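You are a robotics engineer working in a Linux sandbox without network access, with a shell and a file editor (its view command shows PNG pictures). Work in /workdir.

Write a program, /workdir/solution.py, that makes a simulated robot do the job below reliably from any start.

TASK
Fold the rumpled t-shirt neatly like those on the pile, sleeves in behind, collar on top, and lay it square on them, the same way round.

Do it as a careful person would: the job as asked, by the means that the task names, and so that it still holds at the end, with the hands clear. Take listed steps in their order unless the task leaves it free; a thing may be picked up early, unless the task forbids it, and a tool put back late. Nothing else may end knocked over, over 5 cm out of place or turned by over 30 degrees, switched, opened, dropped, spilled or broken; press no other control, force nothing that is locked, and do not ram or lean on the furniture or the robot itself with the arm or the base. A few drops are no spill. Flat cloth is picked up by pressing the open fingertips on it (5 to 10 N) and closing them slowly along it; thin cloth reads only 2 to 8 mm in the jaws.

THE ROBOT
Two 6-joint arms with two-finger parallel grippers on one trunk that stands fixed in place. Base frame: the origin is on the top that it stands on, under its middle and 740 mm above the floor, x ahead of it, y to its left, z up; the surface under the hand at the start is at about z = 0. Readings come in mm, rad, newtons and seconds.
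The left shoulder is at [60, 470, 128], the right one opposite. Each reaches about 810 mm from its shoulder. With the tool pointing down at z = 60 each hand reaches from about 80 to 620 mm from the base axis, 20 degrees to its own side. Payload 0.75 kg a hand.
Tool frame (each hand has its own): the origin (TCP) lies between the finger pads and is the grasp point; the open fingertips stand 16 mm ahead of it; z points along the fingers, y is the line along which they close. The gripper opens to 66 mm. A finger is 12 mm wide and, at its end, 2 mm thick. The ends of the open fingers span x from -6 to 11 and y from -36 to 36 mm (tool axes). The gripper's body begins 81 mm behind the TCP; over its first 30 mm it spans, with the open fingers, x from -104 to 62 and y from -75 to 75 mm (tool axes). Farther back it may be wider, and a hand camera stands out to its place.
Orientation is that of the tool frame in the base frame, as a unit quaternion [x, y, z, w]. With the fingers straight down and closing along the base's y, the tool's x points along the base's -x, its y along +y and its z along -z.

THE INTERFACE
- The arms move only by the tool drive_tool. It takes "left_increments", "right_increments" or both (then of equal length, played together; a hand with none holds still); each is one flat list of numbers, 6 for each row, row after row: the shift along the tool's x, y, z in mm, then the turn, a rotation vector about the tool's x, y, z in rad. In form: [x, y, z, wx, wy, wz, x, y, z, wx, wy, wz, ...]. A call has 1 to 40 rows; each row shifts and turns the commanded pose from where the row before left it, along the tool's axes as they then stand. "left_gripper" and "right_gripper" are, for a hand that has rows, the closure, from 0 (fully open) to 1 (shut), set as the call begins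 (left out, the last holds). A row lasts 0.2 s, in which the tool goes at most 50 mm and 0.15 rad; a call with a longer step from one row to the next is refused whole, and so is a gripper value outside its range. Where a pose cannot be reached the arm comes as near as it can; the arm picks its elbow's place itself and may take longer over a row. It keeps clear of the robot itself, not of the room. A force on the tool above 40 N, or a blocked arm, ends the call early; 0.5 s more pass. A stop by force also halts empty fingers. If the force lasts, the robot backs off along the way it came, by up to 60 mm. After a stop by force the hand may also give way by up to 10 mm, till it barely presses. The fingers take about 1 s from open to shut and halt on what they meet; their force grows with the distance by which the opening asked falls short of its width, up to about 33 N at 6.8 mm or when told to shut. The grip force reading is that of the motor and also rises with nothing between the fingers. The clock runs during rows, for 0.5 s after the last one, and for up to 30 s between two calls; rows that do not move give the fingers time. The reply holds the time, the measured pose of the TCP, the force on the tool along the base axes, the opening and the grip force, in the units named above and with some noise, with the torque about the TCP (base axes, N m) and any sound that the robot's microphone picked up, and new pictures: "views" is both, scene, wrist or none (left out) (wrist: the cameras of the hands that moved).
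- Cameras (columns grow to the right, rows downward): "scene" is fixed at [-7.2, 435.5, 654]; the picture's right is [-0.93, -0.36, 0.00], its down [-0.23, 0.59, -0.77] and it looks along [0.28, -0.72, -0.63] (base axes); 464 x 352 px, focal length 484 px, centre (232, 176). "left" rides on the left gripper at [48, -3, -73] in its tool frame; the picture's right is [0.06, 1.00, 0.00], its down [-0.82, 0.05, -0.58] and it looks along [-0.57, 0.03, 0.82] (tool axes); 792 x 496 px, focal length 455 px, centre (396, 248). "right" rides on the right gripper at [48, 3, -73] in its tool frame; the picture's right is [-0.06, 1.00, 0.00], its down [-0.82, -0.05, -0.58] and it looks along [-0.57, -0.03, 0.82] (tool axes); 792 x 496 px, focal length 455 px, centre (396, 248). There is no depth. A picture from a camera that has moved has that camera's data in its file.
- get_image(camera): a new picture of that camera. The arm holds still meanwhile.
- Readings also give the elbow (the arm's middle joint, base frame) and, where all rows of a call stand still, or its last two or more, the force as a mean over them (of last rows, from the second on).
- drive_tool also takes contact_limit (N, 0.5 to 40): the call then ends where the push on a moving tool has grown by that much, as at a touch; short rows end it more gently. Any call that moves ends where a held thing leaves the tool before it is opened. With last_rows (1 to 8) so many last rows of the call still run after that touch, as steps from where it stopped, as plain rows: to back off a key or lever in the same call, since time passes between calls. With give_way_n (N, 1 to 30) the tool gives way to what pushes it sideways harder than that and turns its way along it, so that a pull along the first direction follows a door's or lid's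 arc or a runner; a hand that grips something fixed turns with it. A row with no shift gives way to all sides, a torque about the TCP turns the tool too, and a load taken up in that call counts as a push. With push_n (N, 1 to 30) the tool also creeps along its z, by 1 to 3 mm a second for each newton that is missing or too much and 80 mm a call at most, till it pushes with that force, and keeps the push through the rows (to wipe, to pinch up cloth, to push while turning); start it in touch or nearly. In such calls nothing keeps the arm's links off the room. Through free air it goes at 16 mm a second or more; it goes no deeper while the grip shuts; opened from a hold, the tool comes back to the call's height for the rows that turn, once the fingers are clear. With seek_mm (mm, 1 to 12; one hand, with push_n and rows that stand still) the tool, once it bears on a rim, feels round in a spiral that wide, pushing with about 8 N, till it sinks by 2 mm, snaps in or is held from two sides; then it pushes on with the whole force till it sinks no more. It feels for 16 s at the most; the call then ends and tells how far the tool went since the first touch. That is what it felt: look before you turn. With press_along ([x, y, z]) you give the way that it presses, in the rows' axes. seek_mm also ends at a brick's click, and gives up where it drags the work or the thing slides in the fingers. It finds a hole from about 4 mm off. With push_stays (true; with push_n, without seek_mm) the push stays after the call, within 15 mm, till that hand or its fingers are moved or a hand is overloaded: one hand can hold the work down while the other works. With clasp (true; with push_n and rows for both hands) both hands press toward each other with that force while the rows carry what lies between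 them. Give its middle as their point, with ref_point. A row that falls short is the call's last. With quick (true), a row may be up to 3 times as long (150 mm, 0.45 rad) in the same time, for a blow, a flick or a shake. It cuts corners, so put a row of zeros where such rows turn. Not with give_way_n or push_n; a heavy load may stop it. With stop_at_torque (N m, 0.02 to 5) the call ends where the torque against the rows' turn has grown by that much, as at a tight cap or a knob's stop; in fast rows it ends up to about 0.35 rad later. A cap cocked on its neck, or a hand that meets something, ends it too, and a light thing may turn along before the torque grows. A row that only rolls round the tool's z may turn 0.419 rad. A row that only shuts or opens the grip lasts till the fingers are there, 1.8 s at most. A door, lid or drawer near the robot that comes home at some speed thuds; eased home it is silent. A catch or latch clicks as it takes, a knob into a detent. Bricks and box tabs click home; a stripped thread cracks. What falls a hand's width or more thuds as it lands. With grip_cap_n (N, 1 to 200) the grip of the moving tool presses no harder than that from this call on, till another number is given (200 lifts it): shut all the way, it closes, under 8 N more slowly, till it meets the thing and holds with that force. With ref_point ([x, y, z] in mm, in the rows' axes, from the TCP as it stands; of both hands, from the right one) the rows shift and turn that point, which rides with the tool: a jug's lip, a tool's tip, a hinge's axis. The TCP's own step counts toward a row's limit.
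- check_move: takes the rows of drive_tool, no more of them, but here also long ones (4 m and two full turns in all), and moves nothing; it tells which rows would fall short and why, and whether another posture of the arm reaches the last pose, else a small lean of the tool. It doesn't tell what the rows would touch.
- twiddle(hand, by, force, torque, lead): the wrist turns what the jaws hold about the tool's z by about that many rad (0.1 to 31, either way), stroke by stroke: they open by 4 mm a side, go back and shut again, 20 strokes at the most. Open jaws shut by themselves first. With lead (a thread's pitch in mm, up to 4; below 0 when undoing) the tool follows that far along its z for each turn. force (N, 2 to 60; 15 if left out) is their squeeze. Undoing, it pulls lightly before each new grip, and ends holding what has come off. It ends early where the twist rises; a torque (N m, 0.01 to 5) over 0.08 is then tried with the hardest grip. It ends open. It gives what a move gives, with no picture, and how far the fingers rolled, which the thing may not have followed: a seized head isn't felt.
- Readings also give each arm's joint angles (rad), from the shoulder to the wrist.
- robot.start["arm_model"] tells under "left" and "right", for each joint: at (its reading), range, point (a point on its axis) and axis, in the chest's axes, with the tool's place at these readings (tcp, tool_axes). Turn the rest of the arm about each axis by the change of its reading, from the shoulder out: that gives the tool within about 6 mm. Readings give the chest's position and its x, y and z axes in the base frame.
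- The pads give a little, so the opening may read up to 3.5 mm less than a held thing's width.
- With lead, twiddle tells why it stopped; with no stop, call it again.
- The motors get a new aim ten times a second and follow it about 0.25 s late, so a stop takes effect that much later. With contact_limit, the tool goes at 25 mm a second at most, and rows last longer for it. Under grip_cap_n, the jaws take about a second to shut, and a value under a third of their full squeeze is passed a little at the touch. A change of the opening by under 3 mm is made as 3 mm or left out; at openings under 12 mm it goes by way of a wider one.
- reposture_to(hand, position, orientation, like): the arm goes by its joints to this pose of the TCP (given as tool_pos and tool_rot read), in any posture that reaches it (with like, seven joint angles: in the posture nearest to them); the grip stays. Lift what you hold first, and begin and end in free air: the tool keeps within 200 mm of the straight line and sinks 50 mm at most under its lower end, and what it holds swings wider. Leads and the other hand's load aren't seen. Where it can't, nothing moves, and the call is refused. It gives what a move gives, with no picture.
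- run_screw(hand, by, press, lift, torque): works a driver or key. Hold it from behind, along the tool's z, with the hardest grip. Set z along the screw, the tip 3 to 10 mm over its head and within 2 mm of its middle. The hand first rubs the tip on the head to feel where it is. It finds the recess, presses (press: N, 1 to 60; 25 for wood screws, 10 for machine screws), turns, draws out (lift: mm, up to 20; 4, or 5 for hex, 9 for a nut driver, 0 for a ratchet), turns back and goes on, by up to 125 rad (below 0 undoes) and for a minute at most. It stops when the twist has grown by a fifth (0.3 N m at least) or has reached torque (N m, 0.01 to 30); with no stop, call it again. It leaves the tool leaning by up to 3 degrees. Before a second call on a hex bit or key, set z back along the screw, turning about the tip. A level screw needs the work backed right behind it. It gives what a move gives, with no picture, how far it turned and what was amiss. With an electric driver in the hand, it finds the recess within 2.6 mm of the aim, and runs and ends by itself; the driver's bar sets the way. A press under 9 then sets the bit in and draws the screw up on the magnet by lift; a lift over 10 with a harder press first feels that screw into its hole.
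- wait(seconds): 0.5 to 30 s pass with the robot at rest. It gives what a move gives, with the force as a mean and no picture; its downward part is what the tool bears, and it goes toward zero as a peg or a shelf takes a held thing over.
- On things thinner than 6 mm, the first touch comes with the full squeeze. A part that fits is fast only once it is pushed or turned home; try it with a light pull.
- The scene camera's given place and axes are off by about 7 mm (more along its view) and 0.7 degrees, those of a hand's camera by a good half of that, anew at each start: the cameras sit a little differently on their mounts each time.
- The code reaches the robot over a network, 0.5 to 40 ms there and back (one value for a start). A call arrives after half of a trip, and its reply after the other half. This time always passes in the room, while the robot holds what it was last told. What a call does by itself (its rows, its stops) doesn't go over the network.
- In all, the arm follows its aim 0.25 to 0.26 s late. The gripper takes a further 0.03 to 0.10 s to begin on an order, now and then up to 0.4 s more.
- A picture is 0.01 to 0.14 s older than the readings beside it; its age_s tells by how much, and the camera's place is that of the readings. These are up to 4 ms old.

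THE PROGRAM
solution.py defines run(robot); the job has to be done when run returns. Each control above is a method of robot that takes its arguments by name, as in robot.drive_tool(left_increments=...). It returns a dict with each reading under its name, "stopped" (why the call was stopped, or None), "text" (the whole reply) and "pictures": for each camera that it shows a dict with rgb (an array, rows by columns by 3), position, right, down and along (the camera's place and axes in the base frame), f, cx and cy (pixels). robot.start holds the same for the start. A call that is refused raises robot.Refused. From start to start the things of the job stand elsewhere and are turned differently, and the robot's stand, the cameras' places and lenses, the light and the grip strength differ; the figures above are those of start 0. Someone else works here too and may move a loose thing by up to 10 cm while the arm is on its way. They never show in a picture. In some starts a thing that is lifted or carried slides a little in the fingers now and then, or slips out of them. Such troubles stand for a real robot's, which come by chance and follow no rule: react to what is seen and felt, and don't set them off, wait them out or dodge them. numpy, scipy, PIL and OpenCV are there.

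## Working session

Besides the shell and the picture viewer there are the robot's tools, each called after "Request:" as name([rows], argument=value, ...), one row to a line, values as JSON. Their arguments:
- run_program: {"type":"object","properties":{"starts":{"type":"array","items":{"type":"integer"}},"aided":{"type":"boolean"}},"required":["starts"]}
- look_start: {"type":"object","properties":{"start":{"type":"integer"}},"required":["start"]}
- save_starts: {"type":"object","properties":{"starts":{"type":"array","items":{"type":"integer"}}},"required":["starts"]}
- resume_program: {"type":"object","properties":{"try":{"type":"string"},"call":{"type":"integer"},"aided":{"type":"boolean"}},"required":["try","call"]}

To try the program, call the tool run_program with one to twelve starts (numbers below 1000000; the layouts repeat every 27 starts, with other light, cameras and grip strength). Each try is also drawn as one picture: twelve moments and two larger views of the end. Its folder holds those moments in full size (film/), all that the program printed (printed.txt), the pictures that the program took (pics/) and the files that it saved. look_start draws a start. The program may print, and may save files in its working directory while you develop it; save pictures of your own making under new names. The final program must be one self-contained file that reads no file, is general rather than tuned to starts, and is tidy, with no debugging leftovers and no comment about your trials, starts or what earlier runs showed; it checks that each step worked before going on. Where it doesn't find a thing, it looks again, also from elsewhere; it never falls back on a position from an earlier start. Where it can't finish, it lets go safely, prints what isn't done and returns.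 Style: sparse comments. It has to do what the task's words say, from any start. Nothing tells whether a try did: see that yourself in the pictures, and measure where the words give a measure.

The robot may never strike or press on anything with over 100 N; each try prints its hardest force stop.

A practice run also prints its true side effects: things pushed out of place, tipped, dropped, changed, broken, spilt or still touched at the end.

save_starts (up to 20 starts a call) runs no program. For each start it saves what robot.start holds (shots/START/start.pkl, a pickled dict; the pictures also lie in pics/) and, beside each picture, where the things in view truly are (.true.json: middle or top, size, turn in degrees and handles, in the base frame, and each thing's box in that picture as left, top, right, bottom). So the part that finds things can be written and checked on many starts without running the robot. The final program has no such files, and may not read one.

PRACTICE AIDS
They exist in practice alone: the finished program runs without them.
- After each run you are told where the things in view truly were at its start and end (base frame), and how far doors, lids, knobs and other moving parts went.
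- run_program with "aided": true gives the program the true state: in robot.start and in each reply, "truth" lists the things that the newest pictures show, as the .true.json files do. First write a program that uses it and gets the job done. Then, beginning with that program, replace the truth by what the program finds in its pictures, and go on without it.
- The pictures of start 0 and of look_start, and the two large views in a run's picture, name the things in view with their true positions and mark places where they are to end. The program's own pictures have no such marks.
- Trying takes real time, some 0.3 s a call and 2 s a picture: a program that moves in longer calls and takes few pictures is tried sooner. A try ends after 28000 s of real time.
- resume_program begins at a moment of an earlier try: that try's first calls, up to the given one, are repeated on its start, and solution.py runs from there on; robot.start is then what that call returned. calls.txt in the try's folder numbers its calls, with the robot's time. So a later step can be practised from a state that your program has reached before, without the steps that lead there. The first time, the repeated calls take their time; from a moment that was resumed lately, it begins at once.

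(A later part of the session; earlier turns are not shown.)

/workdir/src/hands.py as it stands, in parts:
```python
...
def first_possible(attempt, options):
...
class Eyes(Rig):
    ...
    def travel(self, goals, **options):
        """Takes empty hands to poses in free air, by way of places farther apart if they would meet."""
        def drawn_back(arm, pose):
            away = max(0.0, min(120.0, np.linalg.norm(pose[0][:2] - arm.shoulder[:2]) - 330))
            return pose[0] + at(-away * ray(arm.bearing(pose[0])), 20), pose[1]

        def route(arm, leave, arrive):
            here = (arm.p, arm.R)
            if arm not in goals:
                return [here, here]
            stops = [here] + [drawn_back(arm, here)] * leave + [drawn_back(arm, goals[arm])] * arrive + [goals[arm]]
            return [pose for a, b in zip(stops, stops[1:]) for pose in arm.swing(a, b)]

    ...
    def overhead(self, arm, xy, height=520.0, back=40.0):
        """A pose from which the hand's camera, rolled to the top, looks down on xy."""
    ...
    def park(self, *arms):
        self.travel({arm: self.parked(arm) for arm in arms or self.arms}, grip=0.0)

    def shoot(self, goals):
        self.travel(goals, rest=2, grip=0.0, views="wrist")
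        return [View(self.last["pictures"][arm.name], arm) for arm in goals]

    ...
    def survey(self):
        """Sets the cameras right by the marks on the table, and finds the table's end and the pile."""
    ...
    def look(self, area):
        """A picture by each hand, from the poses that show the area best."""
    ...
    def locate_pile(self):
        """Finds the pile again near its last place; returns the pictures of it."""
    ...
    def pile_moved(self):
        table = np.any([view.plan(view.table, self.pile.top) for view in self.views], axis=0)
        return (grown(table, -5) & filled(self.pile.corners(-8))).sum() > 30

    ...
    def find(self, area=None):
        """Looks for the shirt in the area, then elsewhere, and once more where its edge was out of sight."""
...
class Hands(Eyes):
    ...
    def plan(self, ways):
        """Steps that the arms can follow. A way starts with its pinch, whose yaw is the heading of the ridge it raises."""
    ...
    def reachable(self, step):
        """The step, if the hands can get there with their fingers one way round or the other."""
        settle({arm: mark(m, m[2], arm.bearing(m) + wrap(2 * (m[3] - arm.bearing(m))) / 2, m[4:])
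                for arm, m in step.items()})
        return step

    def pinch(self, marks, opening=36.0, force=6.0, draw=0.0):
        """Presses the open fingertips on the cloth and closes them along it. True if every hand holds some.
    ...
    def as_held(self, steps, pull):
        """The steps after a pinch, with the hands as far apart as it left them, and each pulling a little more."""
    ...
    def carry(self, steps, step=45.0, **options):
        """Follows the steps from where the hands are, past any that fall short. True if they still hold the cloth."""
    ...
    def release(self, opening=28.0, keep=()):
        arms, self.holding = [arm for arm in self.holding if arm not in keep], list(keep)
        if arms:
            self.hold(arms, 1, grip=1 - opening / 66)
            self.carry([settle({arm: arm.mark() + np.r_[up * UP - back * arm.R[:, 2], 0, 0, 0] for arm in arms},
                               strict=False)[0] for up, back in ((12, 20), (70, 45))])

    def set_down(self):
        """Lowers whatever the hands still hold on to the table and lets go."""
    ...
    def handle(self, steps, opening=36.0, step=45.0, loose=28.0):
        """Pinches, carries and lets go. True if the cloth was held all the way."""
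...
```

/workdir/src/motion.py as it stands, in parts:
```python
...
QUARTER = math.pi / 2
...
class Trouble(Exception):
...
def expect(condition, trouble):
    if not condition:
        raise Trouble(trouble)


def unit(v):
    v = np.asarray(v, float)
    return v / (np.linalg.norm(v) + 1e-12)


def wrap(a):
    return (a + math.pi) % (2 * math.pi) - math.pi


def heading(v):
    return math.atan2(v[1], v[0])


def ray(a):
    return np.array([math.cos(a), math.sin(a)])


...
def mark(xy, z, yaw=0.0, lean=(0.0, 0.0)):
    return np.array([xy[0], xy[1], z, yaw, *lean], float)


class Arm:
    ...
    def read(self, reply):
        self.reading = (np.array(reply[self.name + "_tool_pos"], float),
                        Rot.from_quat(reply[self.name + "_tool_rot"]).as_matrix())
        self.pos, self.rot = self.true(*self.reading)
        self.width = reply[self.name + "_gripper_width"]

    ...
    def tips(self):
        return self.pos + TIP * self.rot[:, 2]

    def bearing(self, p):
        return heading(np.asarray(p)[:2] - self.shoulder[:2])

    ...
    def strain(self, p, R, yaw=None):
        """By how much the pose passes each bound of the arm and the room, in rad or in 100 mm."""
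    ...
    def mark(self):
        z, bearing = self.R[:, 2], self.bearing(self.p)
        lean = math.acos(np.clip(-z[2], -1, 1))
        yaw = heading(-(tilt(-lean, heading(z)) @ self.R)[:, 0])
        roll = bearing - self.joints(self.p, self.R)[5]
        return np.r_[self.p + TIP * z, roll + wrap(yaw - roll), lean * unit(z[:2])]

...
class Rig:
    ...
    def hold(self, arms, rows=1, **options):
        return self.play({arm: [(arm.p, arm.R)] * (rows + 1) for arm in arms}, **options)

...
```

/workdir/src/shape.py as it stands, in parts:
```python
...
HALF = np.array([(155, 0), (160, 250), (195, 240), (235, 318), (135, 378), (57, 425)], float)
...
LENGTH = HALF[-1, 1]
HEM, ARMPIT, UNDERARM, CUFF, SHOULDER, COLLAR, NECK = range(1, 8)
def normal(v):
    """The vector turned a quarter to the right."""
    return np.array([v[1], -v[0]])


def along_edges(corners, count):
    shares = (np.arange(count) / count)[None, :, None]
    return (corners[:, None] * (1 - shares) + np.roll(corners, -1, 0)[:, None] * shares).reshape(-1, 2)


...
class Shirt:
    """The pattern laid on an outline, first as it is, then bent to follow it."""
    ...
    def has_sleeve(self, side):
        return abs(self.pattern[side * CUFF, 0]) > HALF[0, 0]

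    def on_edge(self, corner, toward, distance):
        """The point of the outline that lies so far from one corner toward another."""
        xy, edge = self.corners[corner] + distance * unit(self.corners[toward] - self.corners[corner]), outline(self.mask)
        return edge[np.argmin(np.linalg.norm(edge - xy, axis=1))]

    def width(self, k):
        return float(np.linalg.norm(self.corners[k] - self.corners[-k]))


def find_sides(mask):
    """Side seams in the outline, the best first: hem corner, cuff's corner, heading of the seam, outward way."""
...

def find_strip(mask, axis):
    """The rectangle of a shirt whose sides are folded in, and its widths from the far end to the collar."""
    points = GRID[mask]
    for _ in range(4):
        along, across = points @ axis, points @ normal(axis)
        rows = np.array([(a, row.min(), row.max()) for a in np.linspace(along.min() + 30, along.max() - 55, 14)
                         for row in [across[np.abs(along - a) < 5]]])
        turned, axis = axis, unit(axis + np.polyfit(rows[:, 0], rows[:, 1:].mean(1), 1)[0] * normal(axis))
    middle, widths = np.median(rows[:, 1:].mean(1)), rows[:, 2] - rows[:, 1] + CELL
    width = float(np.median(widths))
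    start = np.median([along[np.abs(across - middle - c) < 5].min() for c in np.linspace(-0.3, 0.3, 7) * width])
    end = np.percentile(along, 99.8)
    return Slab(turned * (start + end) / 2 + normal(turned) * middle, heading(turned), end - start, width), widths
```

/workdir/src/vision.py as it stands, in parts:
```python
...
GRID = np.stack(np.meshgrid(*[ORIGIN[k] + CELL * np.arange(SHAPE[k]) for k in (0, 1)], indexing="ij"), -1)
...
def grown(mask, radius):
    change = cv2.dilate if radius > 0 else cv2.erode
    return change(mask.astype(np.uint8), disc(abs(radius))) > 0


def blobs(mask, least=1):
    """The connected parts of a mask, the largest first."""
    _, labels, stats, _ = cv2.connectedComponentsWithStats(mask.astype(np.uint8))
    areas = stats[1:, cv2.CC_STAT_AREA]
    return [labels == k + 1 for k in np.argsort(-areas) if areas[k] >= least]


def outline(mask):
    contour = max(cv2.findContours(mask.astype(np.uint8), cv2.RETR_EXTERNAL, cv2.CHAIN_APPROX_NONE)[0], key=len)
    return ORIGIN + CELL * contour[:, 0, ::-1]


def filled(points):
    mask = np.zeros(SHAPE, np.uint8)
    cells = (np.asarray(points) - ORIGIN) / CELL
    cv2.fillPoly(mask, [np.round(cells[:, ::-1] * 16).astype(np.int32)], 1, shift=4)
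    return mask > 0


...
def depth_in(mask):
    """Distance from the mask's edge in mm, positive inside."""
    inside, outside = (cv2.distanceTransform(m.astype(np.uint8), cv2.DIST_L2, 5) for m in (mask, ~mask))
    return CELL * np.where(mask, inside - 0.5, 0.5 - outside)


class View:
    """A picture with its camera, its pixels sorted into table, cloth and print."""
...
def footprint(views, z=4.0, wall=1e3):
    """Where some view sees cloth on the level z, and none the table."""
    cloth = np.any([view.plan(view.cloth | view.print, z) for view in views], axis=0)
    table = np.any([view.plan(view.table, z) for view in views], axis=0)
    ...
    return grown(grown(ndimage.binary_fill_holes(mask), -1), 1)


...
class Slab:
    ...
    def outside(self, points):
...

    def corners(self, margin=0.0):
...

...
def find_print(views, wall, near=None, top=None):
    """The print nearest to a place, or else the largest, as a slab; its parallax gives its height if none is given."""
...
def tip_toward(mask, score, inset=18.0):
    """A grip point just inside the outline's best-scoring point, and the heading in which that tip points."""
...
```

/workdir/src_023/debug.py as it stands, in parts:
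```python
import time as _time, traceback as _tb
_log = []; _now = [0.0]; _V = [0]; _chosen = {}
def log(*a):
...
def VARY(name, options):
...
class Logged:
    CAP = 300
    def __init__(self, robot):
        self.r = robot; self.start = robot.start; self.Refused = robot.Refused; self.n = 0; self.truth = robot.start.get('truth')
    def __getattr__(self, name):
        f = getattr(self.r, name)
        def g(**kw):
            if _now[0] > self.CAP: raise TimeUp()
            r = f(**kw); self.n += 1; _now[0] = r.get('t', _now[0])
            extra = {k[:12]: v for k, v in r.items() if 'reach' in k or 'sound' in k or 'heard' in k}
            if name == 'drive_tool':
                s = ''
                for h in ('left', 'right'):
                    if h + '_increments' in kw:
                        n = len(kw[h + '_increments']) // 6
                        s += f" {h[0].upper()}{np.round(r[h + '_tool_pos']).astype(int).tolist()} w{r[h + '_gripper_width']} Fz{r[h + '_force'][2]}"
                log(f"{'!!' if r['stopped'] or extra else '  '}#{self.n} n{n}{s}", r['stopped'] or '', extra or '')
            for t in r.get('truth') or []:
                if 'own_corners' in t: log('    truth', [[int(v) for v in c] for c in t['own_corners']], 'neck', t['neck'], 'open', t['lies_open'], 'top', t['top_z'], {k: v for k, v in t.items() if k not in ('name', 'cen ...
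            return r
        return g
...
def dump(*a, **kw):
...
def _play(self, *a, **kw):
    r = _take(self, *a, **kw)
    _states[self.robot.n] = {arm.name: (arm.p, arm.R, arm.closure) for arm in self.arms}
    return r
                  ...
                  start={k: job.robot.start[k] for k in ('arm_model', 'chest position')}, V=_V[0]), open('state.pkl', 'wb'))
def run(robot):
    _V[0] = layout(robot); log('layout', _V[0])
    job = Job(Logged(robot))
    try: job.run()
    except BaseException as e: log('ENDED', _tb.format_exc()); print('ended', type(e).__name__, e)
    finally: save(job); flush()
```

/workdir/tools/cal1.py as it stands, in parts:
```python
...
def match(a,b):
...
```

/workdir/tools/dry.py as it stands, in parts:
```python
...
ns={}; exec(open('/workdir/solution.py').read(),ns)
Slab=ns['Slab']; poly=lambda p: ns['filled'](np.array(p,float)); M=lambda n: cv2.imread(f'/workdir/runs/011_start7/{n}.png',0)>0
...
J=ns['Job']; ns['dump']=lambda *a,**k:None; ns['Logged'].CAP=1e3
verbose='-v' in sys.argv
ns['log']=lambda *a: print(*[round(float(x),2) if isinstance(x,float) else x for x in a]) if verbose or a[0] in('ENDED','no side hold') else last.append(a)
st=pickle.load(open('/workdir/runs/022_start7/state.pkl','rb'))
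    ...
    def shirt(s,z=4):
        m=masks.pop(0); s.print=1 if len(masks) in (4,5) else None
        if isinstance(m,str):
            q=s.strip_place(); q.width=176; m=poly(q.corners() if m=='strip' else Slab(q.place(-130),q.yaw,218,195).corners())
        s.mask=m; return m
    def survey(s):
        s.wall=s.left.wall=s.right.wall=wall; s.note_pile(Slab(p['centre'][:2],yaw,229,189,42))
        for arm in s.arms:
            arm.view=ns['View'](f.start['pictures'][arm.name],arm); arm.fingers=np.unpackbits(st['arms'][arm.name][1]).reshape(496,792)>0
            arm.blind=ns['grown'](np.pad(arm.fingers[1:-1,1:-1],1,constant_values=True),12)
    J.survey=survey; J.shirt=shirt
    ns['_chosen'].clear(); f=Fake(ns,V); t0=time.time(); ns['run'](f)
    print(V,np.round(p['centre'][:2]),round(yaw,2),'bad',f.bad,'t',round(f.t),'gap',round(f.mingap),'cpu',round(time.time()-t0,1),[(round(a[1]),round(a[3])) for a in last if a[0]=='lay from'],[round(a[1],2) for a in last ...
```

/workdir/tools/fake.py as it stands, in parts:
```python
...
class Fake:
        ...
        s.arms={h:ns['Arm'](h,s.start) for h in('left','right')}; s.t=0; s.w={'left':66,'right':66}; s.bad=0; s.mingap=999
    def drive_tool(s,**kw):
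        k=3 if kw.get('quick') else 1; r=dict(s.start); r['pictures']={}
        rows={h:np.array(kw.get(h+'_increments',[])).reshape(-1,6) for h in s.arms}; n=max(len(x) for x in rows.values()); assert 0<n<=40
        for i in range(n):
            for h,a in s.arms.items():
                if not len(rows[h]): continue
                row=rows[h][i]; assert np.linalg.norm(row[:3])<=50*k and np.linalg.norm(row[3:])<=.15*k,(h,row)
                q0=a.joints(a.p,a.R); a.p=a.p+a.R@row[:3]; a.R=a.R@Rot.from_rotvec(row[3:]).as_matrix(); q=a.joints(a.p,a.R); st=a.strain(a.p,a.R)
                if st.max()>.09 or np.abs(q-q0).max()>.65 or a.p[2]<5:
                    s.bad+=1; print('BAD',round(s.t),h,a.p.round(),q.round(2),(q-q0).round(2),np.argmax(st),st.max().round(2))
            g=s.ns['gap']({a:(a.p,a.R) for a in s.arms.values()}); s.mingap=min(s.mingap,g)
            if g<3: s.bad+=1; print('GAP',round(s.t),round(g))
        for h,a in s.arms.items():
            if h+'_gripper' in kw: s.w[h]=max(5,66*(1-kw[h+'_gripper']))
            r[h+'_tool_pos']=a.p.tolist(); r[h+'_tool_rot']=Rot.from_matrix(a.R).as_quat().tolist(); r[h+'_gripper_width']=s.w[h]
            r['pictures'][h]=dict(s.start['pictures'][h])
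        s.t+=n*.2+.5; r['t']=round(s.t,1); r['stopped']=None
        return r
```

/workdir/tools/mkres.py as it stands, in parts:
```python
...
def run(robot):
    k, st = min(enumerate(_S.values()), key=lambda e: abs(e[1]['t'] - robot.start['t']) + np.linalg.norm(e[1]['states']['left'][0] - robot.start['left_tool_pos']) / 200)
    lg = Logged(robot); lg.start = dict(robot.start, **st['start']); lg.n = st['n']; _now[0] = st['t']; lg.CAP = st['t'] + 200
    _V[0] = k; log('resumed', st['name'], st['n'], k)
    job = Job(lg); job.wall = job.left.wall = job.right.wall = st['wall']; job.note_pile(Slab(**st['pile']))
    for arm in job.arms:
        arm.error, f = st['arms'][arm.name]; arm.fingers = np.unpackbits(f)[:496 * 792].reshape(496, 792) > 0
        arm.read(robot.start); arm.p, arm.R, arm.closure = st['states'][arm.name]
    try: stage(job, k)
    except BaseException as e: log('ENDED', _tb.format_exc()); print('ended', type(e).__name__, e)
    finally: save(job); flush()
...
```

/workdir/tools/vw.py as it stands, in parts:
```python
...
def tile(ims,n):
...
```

View /workdir/view/a.png

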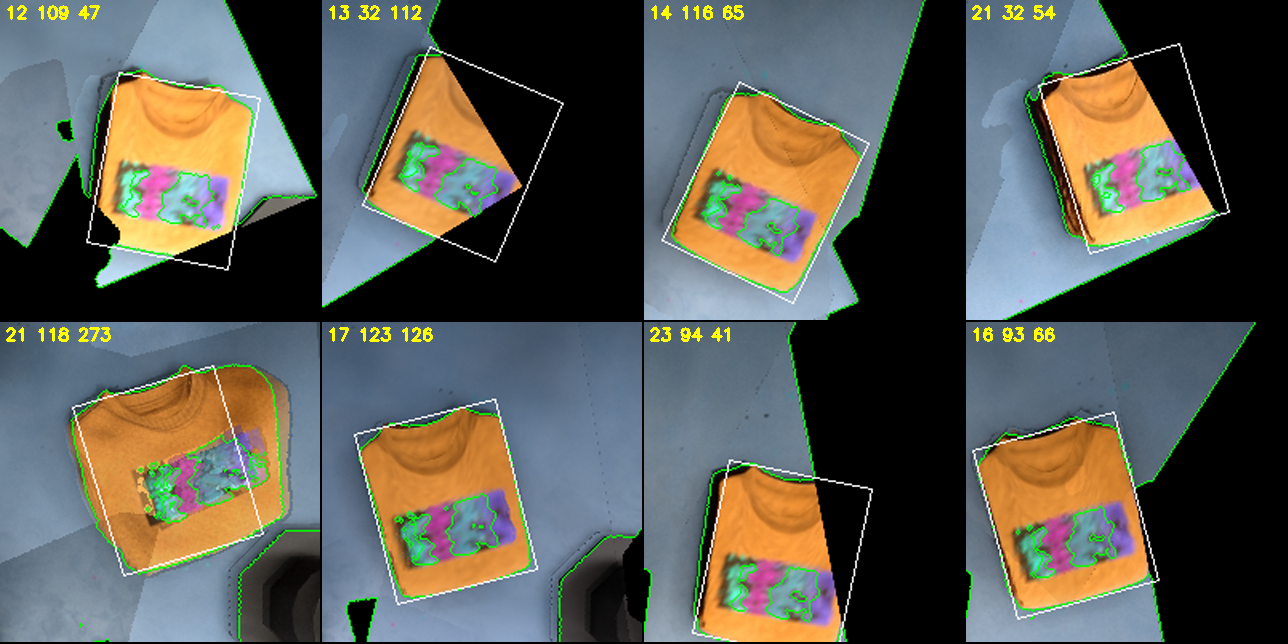

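```bash
cd /workdir && cat > tools/crease.py <<'E'
"""crease.py RUN: distance of the first crease from the shirt's middle line at neck and hem; then of the second"""
import re
exec(open('/workdir/tools/replay.py').read())
for d in sorted(glob.glob(f'/workdir/runs/{sys.argv[1]}_start*'),key=lambda r:int(r.split('start')[-1])):
    halves=sorted(glob.glob(d+'/m*_half.png')); strips=sorted(glob.glob(d+'/m*_strip.png')); last=None; H=[];S=[]
    for l in open(d+'/log.txt'):
        if 'truth' in l: last=l
        if 'flap left' in l: H.append(last)
        if re.match(r'\[\d+\] strip ',l) and len(S)<len(H): S.append(last)
    neck=lambda l: np.array(eval(re.search(r'neck (\[.*?\])',l)[1]))[:2]
    for k,(f,l) in enumerate(zip(halves,H)):
        P=GRID[cv2.imread(f,0)>0]; y0,y1=P[:,1].min(),P[:,1].max(); ys=np.linspace(y0+30,y1-70,12)
        near=np.array([P[abs(P[:,1]-y)<5,0].min() for y in ys]); far=np.array([P[abs(P[:,1]-y)<5,0].max() for y in ys]); a,b=np.polyfit(ys,near,1); n=neck(l)
        s=f"{d.split('start')[-1]:>3} first: neck {n[0]-a*n[1]-b:4.0f} chest {far[6]-near[6]-158:4.0f} hem {far[0]-near[0]-155:4.0f}"
        g=[x for x in strips if x>f]
        if g and k<len(S):
            Q=GRID[cv2.imread(g[0],0)>0]; w=[np.ptp(Q[abs(Q[:,1]-y)<5,0])+2 for y in ys]; n2=neck(S[k]); r=Q[abs(Q[:,1]-ys[-1])<5,0]
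            s+=f" | strip widths {w[-1]:.0f} {w[6]:.0f} {w[0]:.0f}  second: neck {r.max()-n2[0]:4.0f} (first {n2[0]-r.min():.0f}) chest {w[6]-(far[6]-near[6]-158):4.0f} hem {w[0]-(far[0]-near[0]-155):4.0f}"
        print(s)
E
python3 tools/crease.py 023; python3 tools/crease.py 022; grep -n "upper, lower =" src_*/job.py;  grep -n "for arm, xy, width" src_*/job.py
```

```text
 12 first: neck   94 chest   86 hem   85 | strip widths 168 176 184  second: neck   71 (first 95) chest   90 hem   99
 13 first: neck   78 chest   94 hem   87 | strip widths 178 180 164  second: neck   91 (first 85) chest   86 hem   77
 14 first: neck   89 chest   90 hem   89 | strip widths 182 186 178  second: neck   81 (first 99) chest   96 hem   89
 16 first: neck   81 chest   88 hem   89 | strip widths 174 178 172  second: neck   84 (first 88) chest   90 hem   83
 17 first: neck   86 chest   92 hem   87 | strip widths 190 176 180  second: neck   93 (first 95) chest   84 hem   93
 19 first: neck   90 chest   78 hem   73 | strip widths 158 162 166  second: neck   65 (first 91) chest   84 hem   93
 20 first: neck   86 chest   88 hem   91 | strip widths 176 172 154  second: neck   87 (first 87) chest   84 hem   63
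 21 first: neck   90 chest   92 hem   89 | strip widths 174 178 168  second: neck   80 (first 92) chest   86 hem   79
 23 first: neck   87 chest   84 hem   83 | strip widths 172 182 184  second: neck   76 (first 94) chest   98 hem  101
  0 first: neck  222 chest   72 hem   83 | strip widths 178 164 170  second: neck  101 (first 75) chest   92 hem   87
  1 first: neck  188 chest   72 hem   15 | strip widths 190 188 172  second: neck   78 (first 110) chest  116 hem  157
  2 first: neck   77 chest   88 hem   81 | strip widths 172 178 148  second: neck   89 (first 81) chest   90 hem   67
  3 first: neck  208 chest  104 hem    3 | strip widths 178 176 160  second: neck   67 (first 109) chest   72 hem  157
  4 first: neck  248 chest   84 hem   73 | strip widths 180 176 170  second: neck   84 (first 94) chest   92 hem   97
  5 first: neck   94 chest   78 hem   79 | strip widths 186 172 148  second: neck   85 (first 99) chest   94 hem   69
  6 first: neck   94 chest   86 hem   79 | strip widths 178 174 150  second: neck   74 (first 102) chest   88 hem   71
  7 first: neck   78 chest   82 hem   87 | strip widths 172 170 168  second: neck   85 (first 85) chest   88 hem   81
  8 first: neck   93 chest   84 hem   83 | strip widths 172 172 136  second: neck   69 (first 101) chest   88 hem   53
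  9 first: neck  192 chest  108 hem   63 | strip widths 186 190 166  second: neck  111 (first 73) chest   82 hem  103
 10 first: neck  238 chest   84 hem   79 | strip widths 166 174 168  second: neck   85 (first 79) chest   90 hem   89
 11 first: neck  234 chest   74 hem   69 | strip widths 180 176 174  second: neck   81 (first 97) chest  102 hem  105
src_022/job.py:113:        upper, lower = self.pile.width / 2 + 5, self.pile.width / 2 - 5
src_023/job.py:114:        upper, lower = self.pile.width / 2 + 9, self.pile.width / 2 - 3
src_022/job.py:131:        for arm, xy, width in ((self.left, cuff, self.pile.width - 8), (self.right, hem, self.pile.width - 22)):
src_023/job.py:132:        for arm, xy, width, end in ((self.left, cuff, self.pile.width - 6, 36), (self.right, hem, self.pile.width - 8, 27)):
```

```bash
cd /workdir && python3 - <<'E'
p='/workdir/src/hands.py'; s=open(p).read()
s=s.replace('''        return (grown(table, -5) & filled(self.pile.corners(-8))).sum() > 30''','''        return any((grown(part, -5) & filled(self.pile.corners(-8))).sum() > 30 for part in blobs(table, 2500))''')
open(p,'w').write(s)
E
cat > src/job.py <<'E'


class Job(Hands):
    """The shirt is spread, folded at both sides, turned, folded across and laid on the pile."""

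    ATTEMPTS = 5

    def __init__(self, robot):
        super().__init__(robot)
        self.slack, self.stacked = 1.0, False

    def check(self, error, tolerance, trouble):
        log('check', trouble, np.round(error, 2), tolerance, 'FAILS' * bool(np.abs(error).max() > tolerance))
        expect(np.abs(error).max() <= tolerance * self.slack, trouble)

    def clear_of_pile(self, near, far):
        """The least y at which the table is free between two values of x."""
        edge = along_edges(self.pile.corners(15), 20)
        return max([-200.0, *edge[(edge[:, 0] > near) & (edge[:, 0] < far), 1]])

    def fetch(self, xy, z=0.0):
        """Brings the shirt to the middle of the table with one hand."""
        def way(arm):
            start, end = arm.bearing(xy), arm.bearing((380, 170))
            return self.plan({arm: [mark(xy, z, start), mark(xy, 400, start), mark((320, 110), 380, end),
                                    mark((380, 170), 60, end)]})

        steps = first_possible(way, sorted(self.arms, key=lambda arm: np.linalg.norm(xy - arm.shoulder[:2])))
        self.park()
        return self.handle(steps)

    def draw_out(self, mask, scores):
        """Lifts the shirt by a tip and trails it out; its far tip is then a corner, and both are laid down taut."""
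        left, right = self.arms

        def trail(score):
            xy, ridge = tip_toward(mask, score, 20)
            turn = wrap(1.2 - ridge)
            dump('tip', self.views, mask, [xy], [self.pile.corners()])
            return self.plan({left: [mark(place, z, ridge + share * turn) for place, z, share in (
                (xy, 0, 0), (xy, 190, 0), ((320, 100), 570, 0.3), ((255, 10), 545, 0.5), ((262, 30), 490, 0.6),
                ((365, 290), 240, 1), ((460, 535), 35, 1))]})

        try:
            steps = first_possible(trail, scores)
        except Trouble:
            return self.fetch(GRID.reshape(-1, 2)[np.argmax(depth_in(mask))])
        self.travel({right: self.overhead(right, np.array([350.0, -300.0]), 480)})
        if not (self.pinch(steps[0]) and self.carry(steps[1:])):
            return self.set_down()
        self.views = self.shoot({right: self.overhead(right, np.array([310, 180]))})
        mask, held = self.shirt(), left.mark()
        if mask is None:
            return self.set_down()
        xy, ridge = tip_toward(mask, lambda edge: np.linalg.norm(edge - held[:2], axis=1))
        span, turn = min(np.linalg.norm(xy - held[:2]) + 25, 490), wrap(-QUARTER - ridge)
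        dump('laid', self.views, mask, [xy, held]); log('span', span)
        ways = {left: [held], right: [mark(xy, 0, ridge)]}
        for x, y, z, slew in ((320, 200, 185, -0.2), (270, 150, 385, -0.25), (240, 160, 295, -0.3),
                              (360, 190, 155, -0.15), (470, 210, 12, 0)):
            half = ray(QUARTER + slew) * span / 2
            ways[left].append(mark((x, y) + half, z, held[3] + 0.3 + slew))
            ways[right].append(mark((x, y) - half, z, ridge + turn + slew))
        return self.handle(self.plan(ways))

    def lay_flat(self, grips, across, span, seam, way, lean=0.0):
        """Steps that hang the shirt from its top and its hem and draw it down on the table, collar to the left.

        The grips lie so far across from the shirt's middle line; way is the sense along x in which it is drawn."""
        turn, drop = wrap(QUARTER - seam), across[0] + 245
        centre = min(410.0, self.wall - across[0] - 35) if way > 0 else self.wall - 305
        y = max(15.0, self.clear_of_pile(centre - 160, centre + 160) + 30)

        def swung(far):
            ways = {arm: [mark(xy, 0, seam), mark(xy, 120, seam)] for arm, xy in zip(self.arms, grips)}
            for x, z, share in ((-60, drop + 10, 0.5), (-far, drop, -0.5), (97 - far, drop - 85, 0.2),
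                                (across[0] - 35, 32, 0.8), (across[0], 7, 1)):
                lead, back = share * (across[0] - across[1]), (-way * lean * (z < 40), 0)
                upper = (centre + way * x, y + math.sqrt(span ** 2 - lead ** 2))
                ways[self.left].append(mark(upper, z, seam + turn, back))
                ways[self.right].append(mark((centre + way * (x - lead), y), z, seam + turn, back))
            log('lay flat', np.round(across), span, turn, way, far)
            return self.plan(ways)

        self.reachable({arm: mark(xy, 0, seam) for arm, xy in zip(self.arms, grips)})
        return first_possible(swung, [far for far in (272, 255, 235, 210) if centre - way * far > 80])

    def hang_by_cuff(self, side):
        """Steps that lay the shirt out on its back by a cuff and the hem's corner below it."""
        hem, cuff, seam, out = side
        grips = cuff - 14 * out - 13 * seam, hem - 13 * out + 15 * seam
        dump('side', self.views, None, grips)
        span = np.clip(np.linalg.norm(grips[0] - grips[1]) + 12, 290, 305)
        way = np.sign(out @ normal(seam)) * (-1 if self.print is None else 1)
        return self.lay_flat(grips, (221, 142), span, heading(seam), way)

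    def hang_by_shoulder(self, shirt, side):
        """Steps that lay the shirt out smooth on its back by a shoulder and the hem's corner below it."""
        out = side * normal(shirt.axis)
        grips = (shirt.on_edge(side * SHOULDER, side * COLLAR, 12) - 22 * shirt.axis - 4 * out,
                 shirt.on_edge(side * HEM, -side * HEM, 22) + 16 * shirt.axis)
        dump('shoulder', self.views, None, grips, [shirt.corners])
        return self.lay_flat(grips, (120, 133), 358, heading(shirt.axis), side * (-1 if self.print is None else 1))

    def spread(self, mask):
        """Gets the shirt to lie flat on its back, collar to the left."""
        drawn = 0
        for _ in range(16):
            shirt, front_up = Shirt(mask), self.print is not None
            log('shirt', *np.round([shirt.cover, shirt.misfit, shirt.length, shirt.width(HEM), heading(shirt.axis), shirt.strain[[COLLAR, -COLLAR, SHOULDER, HEM]].max()], 2), front_up, shirt.has_sleeve(1), shirt.has_sleeve(-1))
            dump('look', self.views, mask, [], [shirt.corners] if shirt.cover > 0.7 else [])
            if front_up and shirt.is_flat() and shirt.axis[1] > 0.8:
                return shirt
            sides = find_sides(mask) if shirt.cover > 0.45 else []
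            doubt = {k: shirt.strain[k * HEM] + 0.5 * shirt.strain[k * SHOULDER] - 60 * shirt.has_sleeve(k)
                     + 12 * k * front_up for k in (1, -1)}
            holds = [(self.hang_by_shoulder, shirt, side) for side in sorted(doubt, key=doubt.get) if shirt.is_open()]
            holds += [(self.hang_by_cuff, side) for side in sorted(sides, key=lambda side: side[3][0])]
            try:
                self.handle(first_possible(lambda hold: hold[0](*hold[1:]), holds))
                drawn = 0
            except Trouble:
                self.set_down()
                with contextlib.suppress(Trouble):
                    self.draw_out(mask, tip_scores(mask, [side[1] for side in sides], drawn))
                self.set_down()
                drawn += 1
            mask = self.find()
        raise Trouble("the shirt does not lie flat")

    def fold_first(self, shirt):
        """Lifts the shirt along the far side's fold, so that this side drops behind, and lays it down on its front."""
        upper, lower = self.pile.width / 2 + 4, self.pile.width / 2 - 3
        shoulder = shirt.on_edge(COLLAR, SHOULDER, (upper - HALF[-1, 0]) * 1.17) - 22 * shirt.axis
        hem = shirt.on_edge(HEM, -HEM, HALF[0, 0] - lower) + 16 * shirt.axis
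        dump('line', self.views, shirt.mask, [shoulder, hem], [shirt.corners]); log('line', np.linalg.norm(shoulder - hem))
        steps = self.lay_flat((shoulder, hem), (upper, lower), 376, heading(shoulder - hem), -1, 0.5)
        expect(self.handle(steps), "the shirt slipped while its first side was folded")

    def fold_second(self, mask):
        """Lays the other side over the back, by its cuff and its hem's corner."""
        expect(self.print is None, "the shirt did not turn on to its front")
        edge, points, axis = outline(mask), GRID[mask], ray(QUARTER)
        for _ in range(2):
            along, across = points @ axis, points @ normal(axis)
            rows = np.array([(a, across[np.abs(along - a) < 5].min())
                             for a in np.linspace(along.min() + 40, along.max() - 70, 12)])
            slope, crease = np.polyfit(*rows.T, 1)
            out, axis = normal(axis), unit(axis + slope * normal(axis))
        cuff = edge[np.argmax(edge @ (out + 0.35 * axis))] - 11 * out - 17 * axis
        hem = edge[np.argmax(edge @ (out - axis))] - 12 * out + 15 * axis
        ways, flaps = {}, []
        for arm, xy, less, end, up in ((self.left, cuff, 11, 36, 0), (self.right, hem, 8, 27, 8)):
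            flap = xy @ out - (crease + slope * xy @ axis) - (self.pile.width - less)
            ways[arm] = [mark(xy - (flap - 16) * (1 - math.cos(s)) * out + up * s / math.pi * axis,
                              0.68 * flap * math.sin(s) + end * math.sqrt(s / math.pi), heading(axis),
                              0.75 * s / math.pi * out) for s in np.linspace(0, math.pi, 7)]
            flaps.append(flap)
            log('flap', arm.name, flap)
        dump('half', self.views, mask, [cuff, hem, ways[self.left][-1], ways[self.right][-1]])
        self.check(rows[:, 1] - slope * rows[:, 0] - crease, 10, "the first fold is crooked")
        self.check(flaps[0] - (HALF[CUFF - 1, 0] - self.pile.width / 2 + 4), 28, "the second sleeve does not lie flat")
        self.check(flaps[1] - (HALF[0, 0] - self.pile.width / 2 - 12), 22, "the hem does not lie flat")
        expect(self.handle(self.plan(ways), 32, 24), "the shirt slipped while its second side was folded")

    def strip_place(self):
        """Where both hands can reach both ends of the shirt once its sides are folded in."""
        strip = Slab((min(335.0, self.wall - 280), 100.0), 2.85, LENGTH, self.pile.width)
        while self.pile.outside(along_edges(strip.corners(), 12)).min() < 40:
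            strip.centre[1] += 5
        return strip

    def turn_strip(self, mask, strip, place):
        """Slides the strip round by its two ends."""
        local = strip.local(GRID[mask])
        spine = local[np.abs(local[:, 1]) < 7, 0]
        ways = {}
        for arm, along, pull in ((self.left, spine.max() - 15, -4), (self.right, spine.min() + 15, 4)):
            ways[arm] = [mark(strip.place(along), 0, strip.yaw + QUARTER)]
            for share, z in ((0, 22), (0.25, 24), (0.5, 24), (0.75, 24), (1, 22), (1, 10)):
                slab = Slab(strip.centre + share * (place.centre - strip.centre),
                            strip.yaw + share * wrap(place.yaw - strip.yaw), 0, 0)
                ways[arm].append(mark(slab.place(along + pull), z, slab.yaw + QUARTER))
        dump('strip', self.views, mask, [way[0] for way in ways.values()], [strip.corners()], z=10.0)
        self.handle(self.plan(ways), 36, 30)

    def align_strip(self):
        """Checks the strip and turns it till its hem points ahead; returns its mask and rectangle."""
        area, place = Slab((self.wall - 290, 210.0), QUARTER, 500, 300, 10.0), self.strip_place()
        for _ in range(4):
            mask = self.find(area)
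            axis = np.linalg.eigh(np.cov(GRID[mask].T))[1][:, 1]
            strip, widths = find_strip(mask, axis * np.sign(axis @ ray((QUARTER + place.yaw) / 2)))
            log('strip', strip.length, strip.width, strip.yaw, strip.centre, np.round(widths).astype(int).tolist())
            self.check(strip.length - LENGTH, 22, "the folded sides are bunched up")
            self.check(widths - (self.pile.width - 8), 26, "the sides are not folded straight")
            if abs(wrap(strip.yaw - place.yaw)) < 0.2 and np.linalg.norm(strip.centre - place.centre) < 35:
                return mask, strip
            self.turn_strip(mask, strip, place)
            area = Slab(place.centre, place.yaw, 490, 260, 10.0)
        raise Trouble("the shirt cannot be turned")

    def edges(self, mask, slab, along, inset):
        """How far to the left of the slab's middle line each hand takes the edge on its own side."""
        local = slab.local(GRID[mask])
        row = local[np.abs(local[:, 0] - along) < 10, 1]
        sides = np.percentile(row, 99.5) - inset, np.percentile(row, 0.5) + inset
        return dict(zip(self.arms, sides if math.cos(slab.yaw) > 0 else sides[::-1]))

    def fold_across(self, mask, strip):
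        """Takes the shoulders by both edges and turns them over on to the hem."""
        draw = VARY('draw', (0, 14)); pull = VARY('pull', (0, 4))
        start, end, ways = strip.length / 2 - 55, 5 - strip.length / 2, {}
        sides = self.edges(mask, strip, start, 12 - draw / 2)
        middle = np.mean(list(sides.values()))
        for arm, across in sides.items():
            inwards = arm.side * ray(strip.yaw + QUARTER)
            ways[arm] = [mark(strip.place(start, across), 6, strip.yaw, 0.2 * inwards)]
            for share in np.linspace(0, 1, 10)[1:]:
                s = share * math.pi
                xy = strip.place(start + (end - start) * (1 - math.cos(s)) / 2, across - share * middle)
                z = 0.4 * (start - end) * math.sin(s) + 12 + 26 * share
                ways[arm].append(mark(xy, z, strip.yaw + arm.side * s, 0.75 * inwards))
        dump('turned', self.views, mask, [way[k] for way in ways.values() for k in (0, -1)], [strip.corners()], z=10.0)
        steps = self.plan(ways)
        expect(self.pinch(steps[0], 42, 10, draw), "the shoulders cannot be pinched")
        steps = self.as_held(steps, pull)
        half = len(steps) * 2 // 3
        expect(self.carry(steps[:half], 30) and self.carry(steps[half:], 25), "the shirt slipped while it was folded across")
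        log('at', *[np.round(arm.tips() - steps[-1][arm][:3]) for arm in self.arms])
        self.release(32)

    def stack(self, mask, packet, under, hem):
        """Takes the packet by both edges at the shoulders, all layers together, and lays it on the pile."""
        pile, draw, pull = self.pile, VARY('draw', (0, 14)), VARY('pull', (0, 4))
        along = min(packet.length / 2 - 55, packet.local(hem)[0] - 22)
        outer, lower = self.edges(mask, packet, along, 0), self.edges(under, packet, along, 0)
        sides = {arm: arm.side * (min(arm.side * outer[arm], arm.side * lower[arm]) - 11 + draw / 2) for arm in self.arms}
        high = pile.top + 175

        def held(slab, along, z, lean=0.7):
            return {arm: mark(slab.place(along, sides[arm]), z, slab.yaw, -arm.side * lean * ray(slab.yaw + QUARTER))
                    for arm in self.arms}

        first = first_possible(self.reachable, [held(pile, k - packet.length / 2, high) for k in range(24, 100, 12)])
        last = first_possible(self.reachable, [held(pile, along - k, pile.top + 32) for k in range(0, 60, 8)])
        start, end = (pile.local(step[self.left][:2])[0] for step in (first, last))
        midway = Slab((packet.centre + pile.centre) / 2, (packet.yaw + pile.yaw) / 2, 0, 0)
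        path = [held(packet, along, 8, 0.15), held(packet, along - 3, 50, 0.5), held(packet, along - 20, 100),
                held(packet, along - 80, high), held(midway, 0, high), first, held(pile, start + 15, pile.top + 125),
                held(pile, end - 22, pile.top + 72), held(pile, end + 3, pile.top + 50), last]
        dump('packet', self.views, mask, list(path[0].values()), [packet.corners(), outline(under)], z=20.0)
        log('along', along, 'outer', *outer.values(), 'lower', *lower.values()); log('lay from', start, 'to', end)
        steps = self.plan({arm: [step[arm] for step in path] for arm in self.arms})
        expect(self.pinch(steps[0], 48, 10, draw), "the folded shirt cannot be pinched")
        steps = self.as_held(steps, pull)
        lift = min(i for i, step in enumerate(steps) if step[self.left][2] > 99) + 1
        over = max(i for i, step in enumerate(steps) if step[self.left][2] > high - 1) + 1
        for part, speed in ((steps[:lift], 25), (steps[lift:over], 35), (steps[over:], 22)):
            expect(self.carry(part, speed, views='scene'), "the folded shirt slipped on its way to the pile")
            log('at', *[np.round(arm.tips() - part[-1][arm][:3]) for arm in self.arms])
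        self.release(40)
        self.stacked = True

    def inspect(self, before, packet, patch):
        """Checks the shirt on the pile by its print, and by what it adds to the pile's outline."""
        pile = self.pile
        after = self.look(Slab(pile.centre, pile.yaw, 300, 300, pile.top))
        dump('done', after, None, [], [pile.corners()], z=pile.top + 18)
        log('pile', pile.centre, pile.yaw, pile.length, pile.width, pile.top)
        laid = find_print(after, self.wall, pile.centre)
        expect(laid and laid.top > pile.top + 8, "the shirt does not lie on the pile")
        shown = [footprint(views, pile.top + 12, self.wall) for views in (before, after)]
        added = grown(grown(shown[1] & ~shown[0], -1), 1) & filled(pile.corners(120))
        local = pile.local(GRID[added | filled(pile.corners())])
        over = np.r_[local.max(0), -local.min(0)] - np.tile((pile.length / 2, pile.width / 2), 2)
        log('print', pile.local(laid.centre), packet.local(patch.centre), wrap(2 * (laid.yaw - pile.yaw)) / 2, wrap(2 * (patch.yaw - packet.yaw)) / 2, laid.top, patch.top)
        self.check(pile.local(laid.centre) - packet.local(patch.centre), 22, "the shirt lies off the pile's middle")
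        self.check(wrap(2 * (laid.yaw - pile.yaw)) / 2, 0.16, "the shirt lies askew on the pile")
        self.check(over, 24, "the shirt hangs over the pile's edge")

    def fold(self, mask):
        shirt = self.spread(mask)
        self.locate_pile()
        self.fold_first(shirt)
        self.fold_second(self.find())
        under, strip = self.align_strip()
        self.fold_across(under, strip)
        before = self.locate_pile()
        mask = self.find(Slab(strip.place(-125), strip.yaw, 290, 260, 20.0))
        packet, widths = find_strip(mask, -ray(strip.yaw))
        patch = find_print(self.views, self.wall, packet.centre)
        log('packet', packet.length, packet.width, packet.yaw, np.round(widths).astype(int).tolist())
        expect(self.print is not None and patch, "the shirt's front is not on top")
        self.check(packet.length - self.pile.length - 5, 22, "the folded shirt has not the pile's length")
        self.check(widths - self.pile.width - 5, 25, "the folded shirt has not the pile's width")
        self.check(packet.local(patch.centre)[1], 18, "the collar is not in the middle")
        self.stack(mask, packet, under, strip.place(-strip.length / 2))
        self.inspect(before, packet, patch)

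    def run(self):
        self.survey()
        for attempt in range(self.ATTEMPTS):
            self.slack = (1.0, 1.0, 1.15, 1.3, 3.0)[attempt] * SLACK
            try:
                if self.stacked:
                    self.stacked = not self.fetch(self.pile.place(40), self.pile.top + 15)
                    expect(not self.stacked, "the shirt cannot be taken off the pile")
                mask = self.shirt() if attempt == 0 else None
                return self.fold(self.find() if mask is None else mask)
            except (Trouble, self.robot.Refused, ValueError) as error:
                log('TROUBLE', repr(error), _tb.format_exc() if not isinstance(error, Trouble) else '')
                trouble = error
                self.set_down()
        raise trouble
E
python3 - <<'E'
p='/workdir/src/shape.py'; s=open(p).read()
s=s.replace('''    def on_edge(self''','''    def is_open(self):
        return self.cover > 0.78 and self.misfit < 14 and self.strain[[COLLAR, -COLLAR, HEM, -HEM]].mean() < 45

    def is_flat(self):
        """Smooth and true, but for a sleeve on the near side that may lie beneath."""
        true = self.strain[[COLLAR, -COLLAR, SHOULDER, HEM]].max() < (22 if self.has_sleeve(-1) else 35)
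        return true and self.has_sleeve(1) and self.cover > 0.93 and self.misfit < 4 and self.length > 0.97 * LENGTH

    def on_edge(self''')
s=s.replace('''def find_strip(mask, axis):''','''def tip_scores(mask, cuffs, drawn):
    """Scores for the outline's points, each for one tip to try; a shirt drawn out in vain is taken another way."""
    middle = GRID[mask].mean(0)
    nearest = [lambda edge, cuff=cuff: -np.linalg.norm(edge - cuff, axis=1) for cuff in cuffs]
    farthest = [lambda edge: np.linalg.norm(edge - middle, axis=1) + 0.2 * (edge - middle) @ ray(-0.7)]
    outermost = [lambda edge, way=way: edge @ ray(way) for way in (math.pi + 0.4 * math.sin(drawn - 1), QUARTER, 0.0)]
    return nearest * (drawn % 3 < 2) + farthest * (drawn % 2 == 0) + outermost


def find_strip(mask, axis):''')
open(p,'w').write(s)
p='/workdir/src/debug.py'; s=open(p).read()
s=s.replace("(arm.p, arm.R, arm.closure)","(arm.p, arm.R)").replace("CAP = 300","CAP = 420")
s=s.replace("_log = []; _now","SLACK = 1.6\n_log = []; _now")
s=s.replace("    try: job.run()\n","    try: job.run(); log('DONE'); job.park()\n")
open(p,'w').write(s)
p='/workdir/tools/mkres.py'; s=open(p).read()
s=s.replace("arm.p, arm.R, arm.closure = st['states'][arm.name]","arm.p, arm.R = st['states'][arm.name][:2]\n        arm.view = View(_VIEW(robot, arm), arm); arm.blind = grown(np.pad(arm.fingers[1:-1, 1:-1], 1, constant_values=True), 12)")
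s=s.replace("def run(robot):\n    k, st","def _VIEW(robot, arm):\n    return robot.start['pictures'].get(arm.name) or robot.get_image(camera=arm.name)['pictures'][arm.name]\ndef run(robot):\n    k, st")
open(p,'w').write(s)
p='/workdir/tools/fake.py'; s=open(p).read()
s=s.replace("    def drive_tool(s,**kw):","""    def reposture_to(s,**kw):
        return s.drive_tool(**{kw['hand']+'_increments':[0]*6})
    def drive_tool(s,**kw):""")
s=s.replace("        for h,a in s.arms.items():\n            if h+'_gripper'","        for h,a in s.arms.items():\n            if h+'_gripper'")
s=s.replace("r[h+'_tool_pos']=a.p.tolist();","r[h+'_tool_pos']=(a.p-5*a.R[:,2]*('push_n' in kw)).tolist();")
open(p,'w').write(s)
p='/workdir/tools/dry.py'; s=open(p).read()
s=s.replace("a[0] in('ENDED','no side hold')","a[0] in('ENDED','TROUBLE')")
s=s.replace("s.mask=m; return m","s.mask=m; s.unseen=m&False; s.print=1 if len(masks) in (0,4,5) else None; return m")
s=s.replace("J.survey=survey; J.shirt=shirt","J.survey=survey; J.shirt=shirt; J.pile_moved=lambda s:False; J.ATTEMPTS=1; J.inspect=lambda *a:None; J.locate_pile=lambda s:s.look(Slab(s.pile.centre,s.pile.yaw,300,300,40)); ns['find_print']=lambda v,w,c:Slab(c,0,70,140,40)")
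s=s.replace("Slab(q.place(-130),q.yaw,218,195)","Slab(q.place(-140),q.yaw,228,195)").replace("Slab(p['centre'][:2],yaw,229,189,42)","Slab(p['centre'][:2],yaw,219,181,37)")
s=s.replace("[round(a[1],2) for a in last if a[0]=='look'][2:]","[a[-1] for a in last if a[0]=='lay flat']")
open(p,'w').write(s)
E
./mk.sh && time python3 tools/dry.py 0 -v | tail -70
```

```text
touch [-2.  0. 14.] [-0. -3. 14.]
  #52 n2 L[520, 302, 30] w5 Fz-0.4 R[444, 9, 29] w5 Fz0.2  
shut (array([-2.,  0., 14.]), 5) (array([-0., -3., 14.]), 5)
  #53 n16 L[260, 301, 48] w5 Fz-0.4 R[347, 23, 39] w5 Fz0.2  
  #54 n1 L[260, 301, 48] w28.000000000000004 Fz-0.4 R[347, 23, 39] w28.000000000000004 Fz0.2  
  #55 n3 L[230, 301, 151] w28.000000000000004 Fz-0.4 R[318, 23, 143] w28.000000000000004 Fz0.2  
  #56 n18 L[213, 311, 500] w66.0 Fz-0.4 R[206, -14, 500] w66.0 Fz0.2  
unseen 0
strip 422.0 182.0 1.57 [300. 211.] [182, 182, 182, 182, 182, 182, 182, 182, 182, 182, 182, 182, 182, 182]
check the folded sides are bunched up -3.0 22 
check the sides are not folded straight [9. 9. 9. 9. 9. 9. 9. 9. 9. 9. 9. 9. 9. 9.] 26 
  #57 n22 L[300, 397, 86] w36.0 Fz-0.4 R[300, 15, 86] w36.0 Fz0.2  
  #58 n2 L[300, 397, 25] w36.0 Fz-0.4 R[300, 15, 25] w36.0 Fz0.2  
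  #59 n5 L[300, 397, 30] w36.0 Fz-0.4 R[300, 15, 30] w36.0 Fz0.2  
  #60 n2 L[300, 397, 30] w36.0 Fz-0.4 R[300, 15, 30] w36.0 Fz0.2  
touch [-0. -0. 14.] [ 0. -0. 14.]
  #61 n2 L[300, 397, 30] w5 Fz-0.4 R[300, 15, 30] w5 Fz0.2  
shut (array([-0., -0., 14.]), 5) (array([ 0., -0., 14.]), 5)
  #62 n11 L[146, 152, 26] w5 Fz-0.4 R[499, 39, 24] w5 Fz0.2  
  #63 n1 L[146, 152, 26] w28.000000000000004 Fz-0.4 R[499, 39, 24] w28.000000000000004 Fz0.2  
  #64 n3 L[146, 152, 141] w28.000000000000004 Fz-0.4 R[486, 24, 135] w28.000000000000004 Fz0.2  
  #65 n17 L[195, 104, 500] w66.0 Fz-0.4 R[347, -2, 400] w66.0 Fz0.2  
unseen 0
strip 424.7 180.54 2.85 [320.27552013  99.9177884 ] [181, 181, 181, 181, 181, 181, 181, 181, 181, 181, 181, 181, 181, 181]
check the folded sides are bunched up -0.3 22 
check the sides are not folded straight [7.54 7.92 7.54 7.54 7.54 7.92 7.54 7.54 7.54 7.92 7.54 7.54 7.54 7.92] 26 
VARY draw 0
VARY pull 0
  #66 n22 L[192, 222, 92] w42.0 Fz-0.4 R[151, 67, 91] w42.0 Fz0.2  
  #67 n2 L[193, 223, 31] w42.0 Fz-0.4 R[153, 65, 29] w42.0 Fz0.2  
  #68 n5 L[193, 224, 35] w42.0 Fz-0.4 R[154, 64, 34] w42.0 Fz0.2  
  #69 n2 L[193, 224, 35] w42.0 Fz-0.4 R[154, 64, 34] w42.0 Fz0.2  
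touch [ 1.  3. 14.] [ 3. -4. 13.]
  #70 n2 L[193, 224, 35] w5 Fz-0.4 R[154, 64, 34] w5 Fz0.2  
shut (array([ 1.,  3., 14.]), 5) (array([ 3., -4., 13.]), 5)
as held 2.76 -2.75
  #71 n18 L[457, 153, 167] w5 Fz-0.4 R[406, -20, 167] w5 Fz0.2  
  #72 n8 L[539, 125, 51] w5 Fz-0.4 R[492, -46, 50] w5 Fz0.2  
at [ 0. -0.  0.] [ 0. -0.  0.]
  #73 n1 L[539, 125, 51] w32.0 Fz-0.4 R[492, -46, 50] w32.0 Fz0.2  
  #74 n3 L[530, 152, 156] w32.0 Fz-0.4 R[482, -75, 152] w32.0 Fz0.2  
  #75 n10 L[224, -39, 400] w66.0 Fz-0.4 R[136, -235, 500] w66.0 Fz0.2  
  #76 n6 L[331, 117, 500] w66.0 Fz-0.4 R[315, -51, 500] w66.0 Fz0.2  
unseen 0
packet 231.03 197.59 -0.29 [198, 198, 198, 198, 198, 198, 198, 198, 198, 198, 198, 198, 198, 198]
check the folded shirt has not the pile's length 7.03 22 
check the folded shirt has not the pile's width [11.59 11.59 11.59 11.78 11.59 11.59 11.97 11.59 11.97 11.59 11.59 11.78
 11.59 11.59] 25 
check the collar is not in the middle 0.0 18 
along 50.98 outer 97.02 -97.07 lower 88.29 -88.72
lay from -91.52 to 50.98
  #77 n24 L[524, 122, 94] w48.0 Fz-0.4 R[478, -31, 94] w48.0 Fz0.2  
  #78 n2 L[524, 123, 33] w48.0 Fz-0.4 R[478, -32, 33] w48.0 Fz0.2  
  #79 n5 L[524, 124, 38] w48.0 Fz-0.4 R[477, -33, 38] w48.0 Fz0.2  
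  #80 n2 L[524, 124, 38] w48.0 Fz-0.4 R[477, -33, 38] w48.0 Fz0.2  
touch [-0.  2. 14.] [-1. -2. 14.]
  #81 n2 L[524, 124, 38] w5 Fz-0.4 R[477, -33, 38] w5 Fz0.2  
shut (array([-0.,  2., 14.]), 5) (array([-1., -2., 14.]), 5)
as held 2.07 -2.12
  #82 n5 L[509, 135, 113] w5 Fz-0.4 R[458, -35, 112] w5 Fz0.2  
at [-0. -0. -0.] [ 0. -0. -0.]
  #83 n19 L[102, -174, 221] w5 Fz-0.4 R[79, -350, 225] w5 Fz0.2  
at [ 0. -0. -0.] [-0.  0. -0.]
  #84 n10 L[237, -191, 81] w5 Fz-0.4 R[215, -370, 81] w5 Fz0.2  
at [ 0. -0. -0.] [-0.  0. -0.]
  #85 n1 L[237, -191, 81] w40.0 Fz-0.4 R[215, -370, 81] w40.0 Fz0.2  
  #86 n3 L[240, -162, 186] w40.0 Fz-0.4 R[211, -398, 186] w40.0 Fz0.2  
DONE
  #87 n24 L[388, 437, 400] w66.0 Fz-0.4 R[388, -437, 400] w66.0 Fz0.2  
0 [ 175. -274.] -0.12 bad 0 t 178 gap 10 cpu 7.1 [] []
real	0m7.666s
user	0m7.354s
sys	0m0.150s
```

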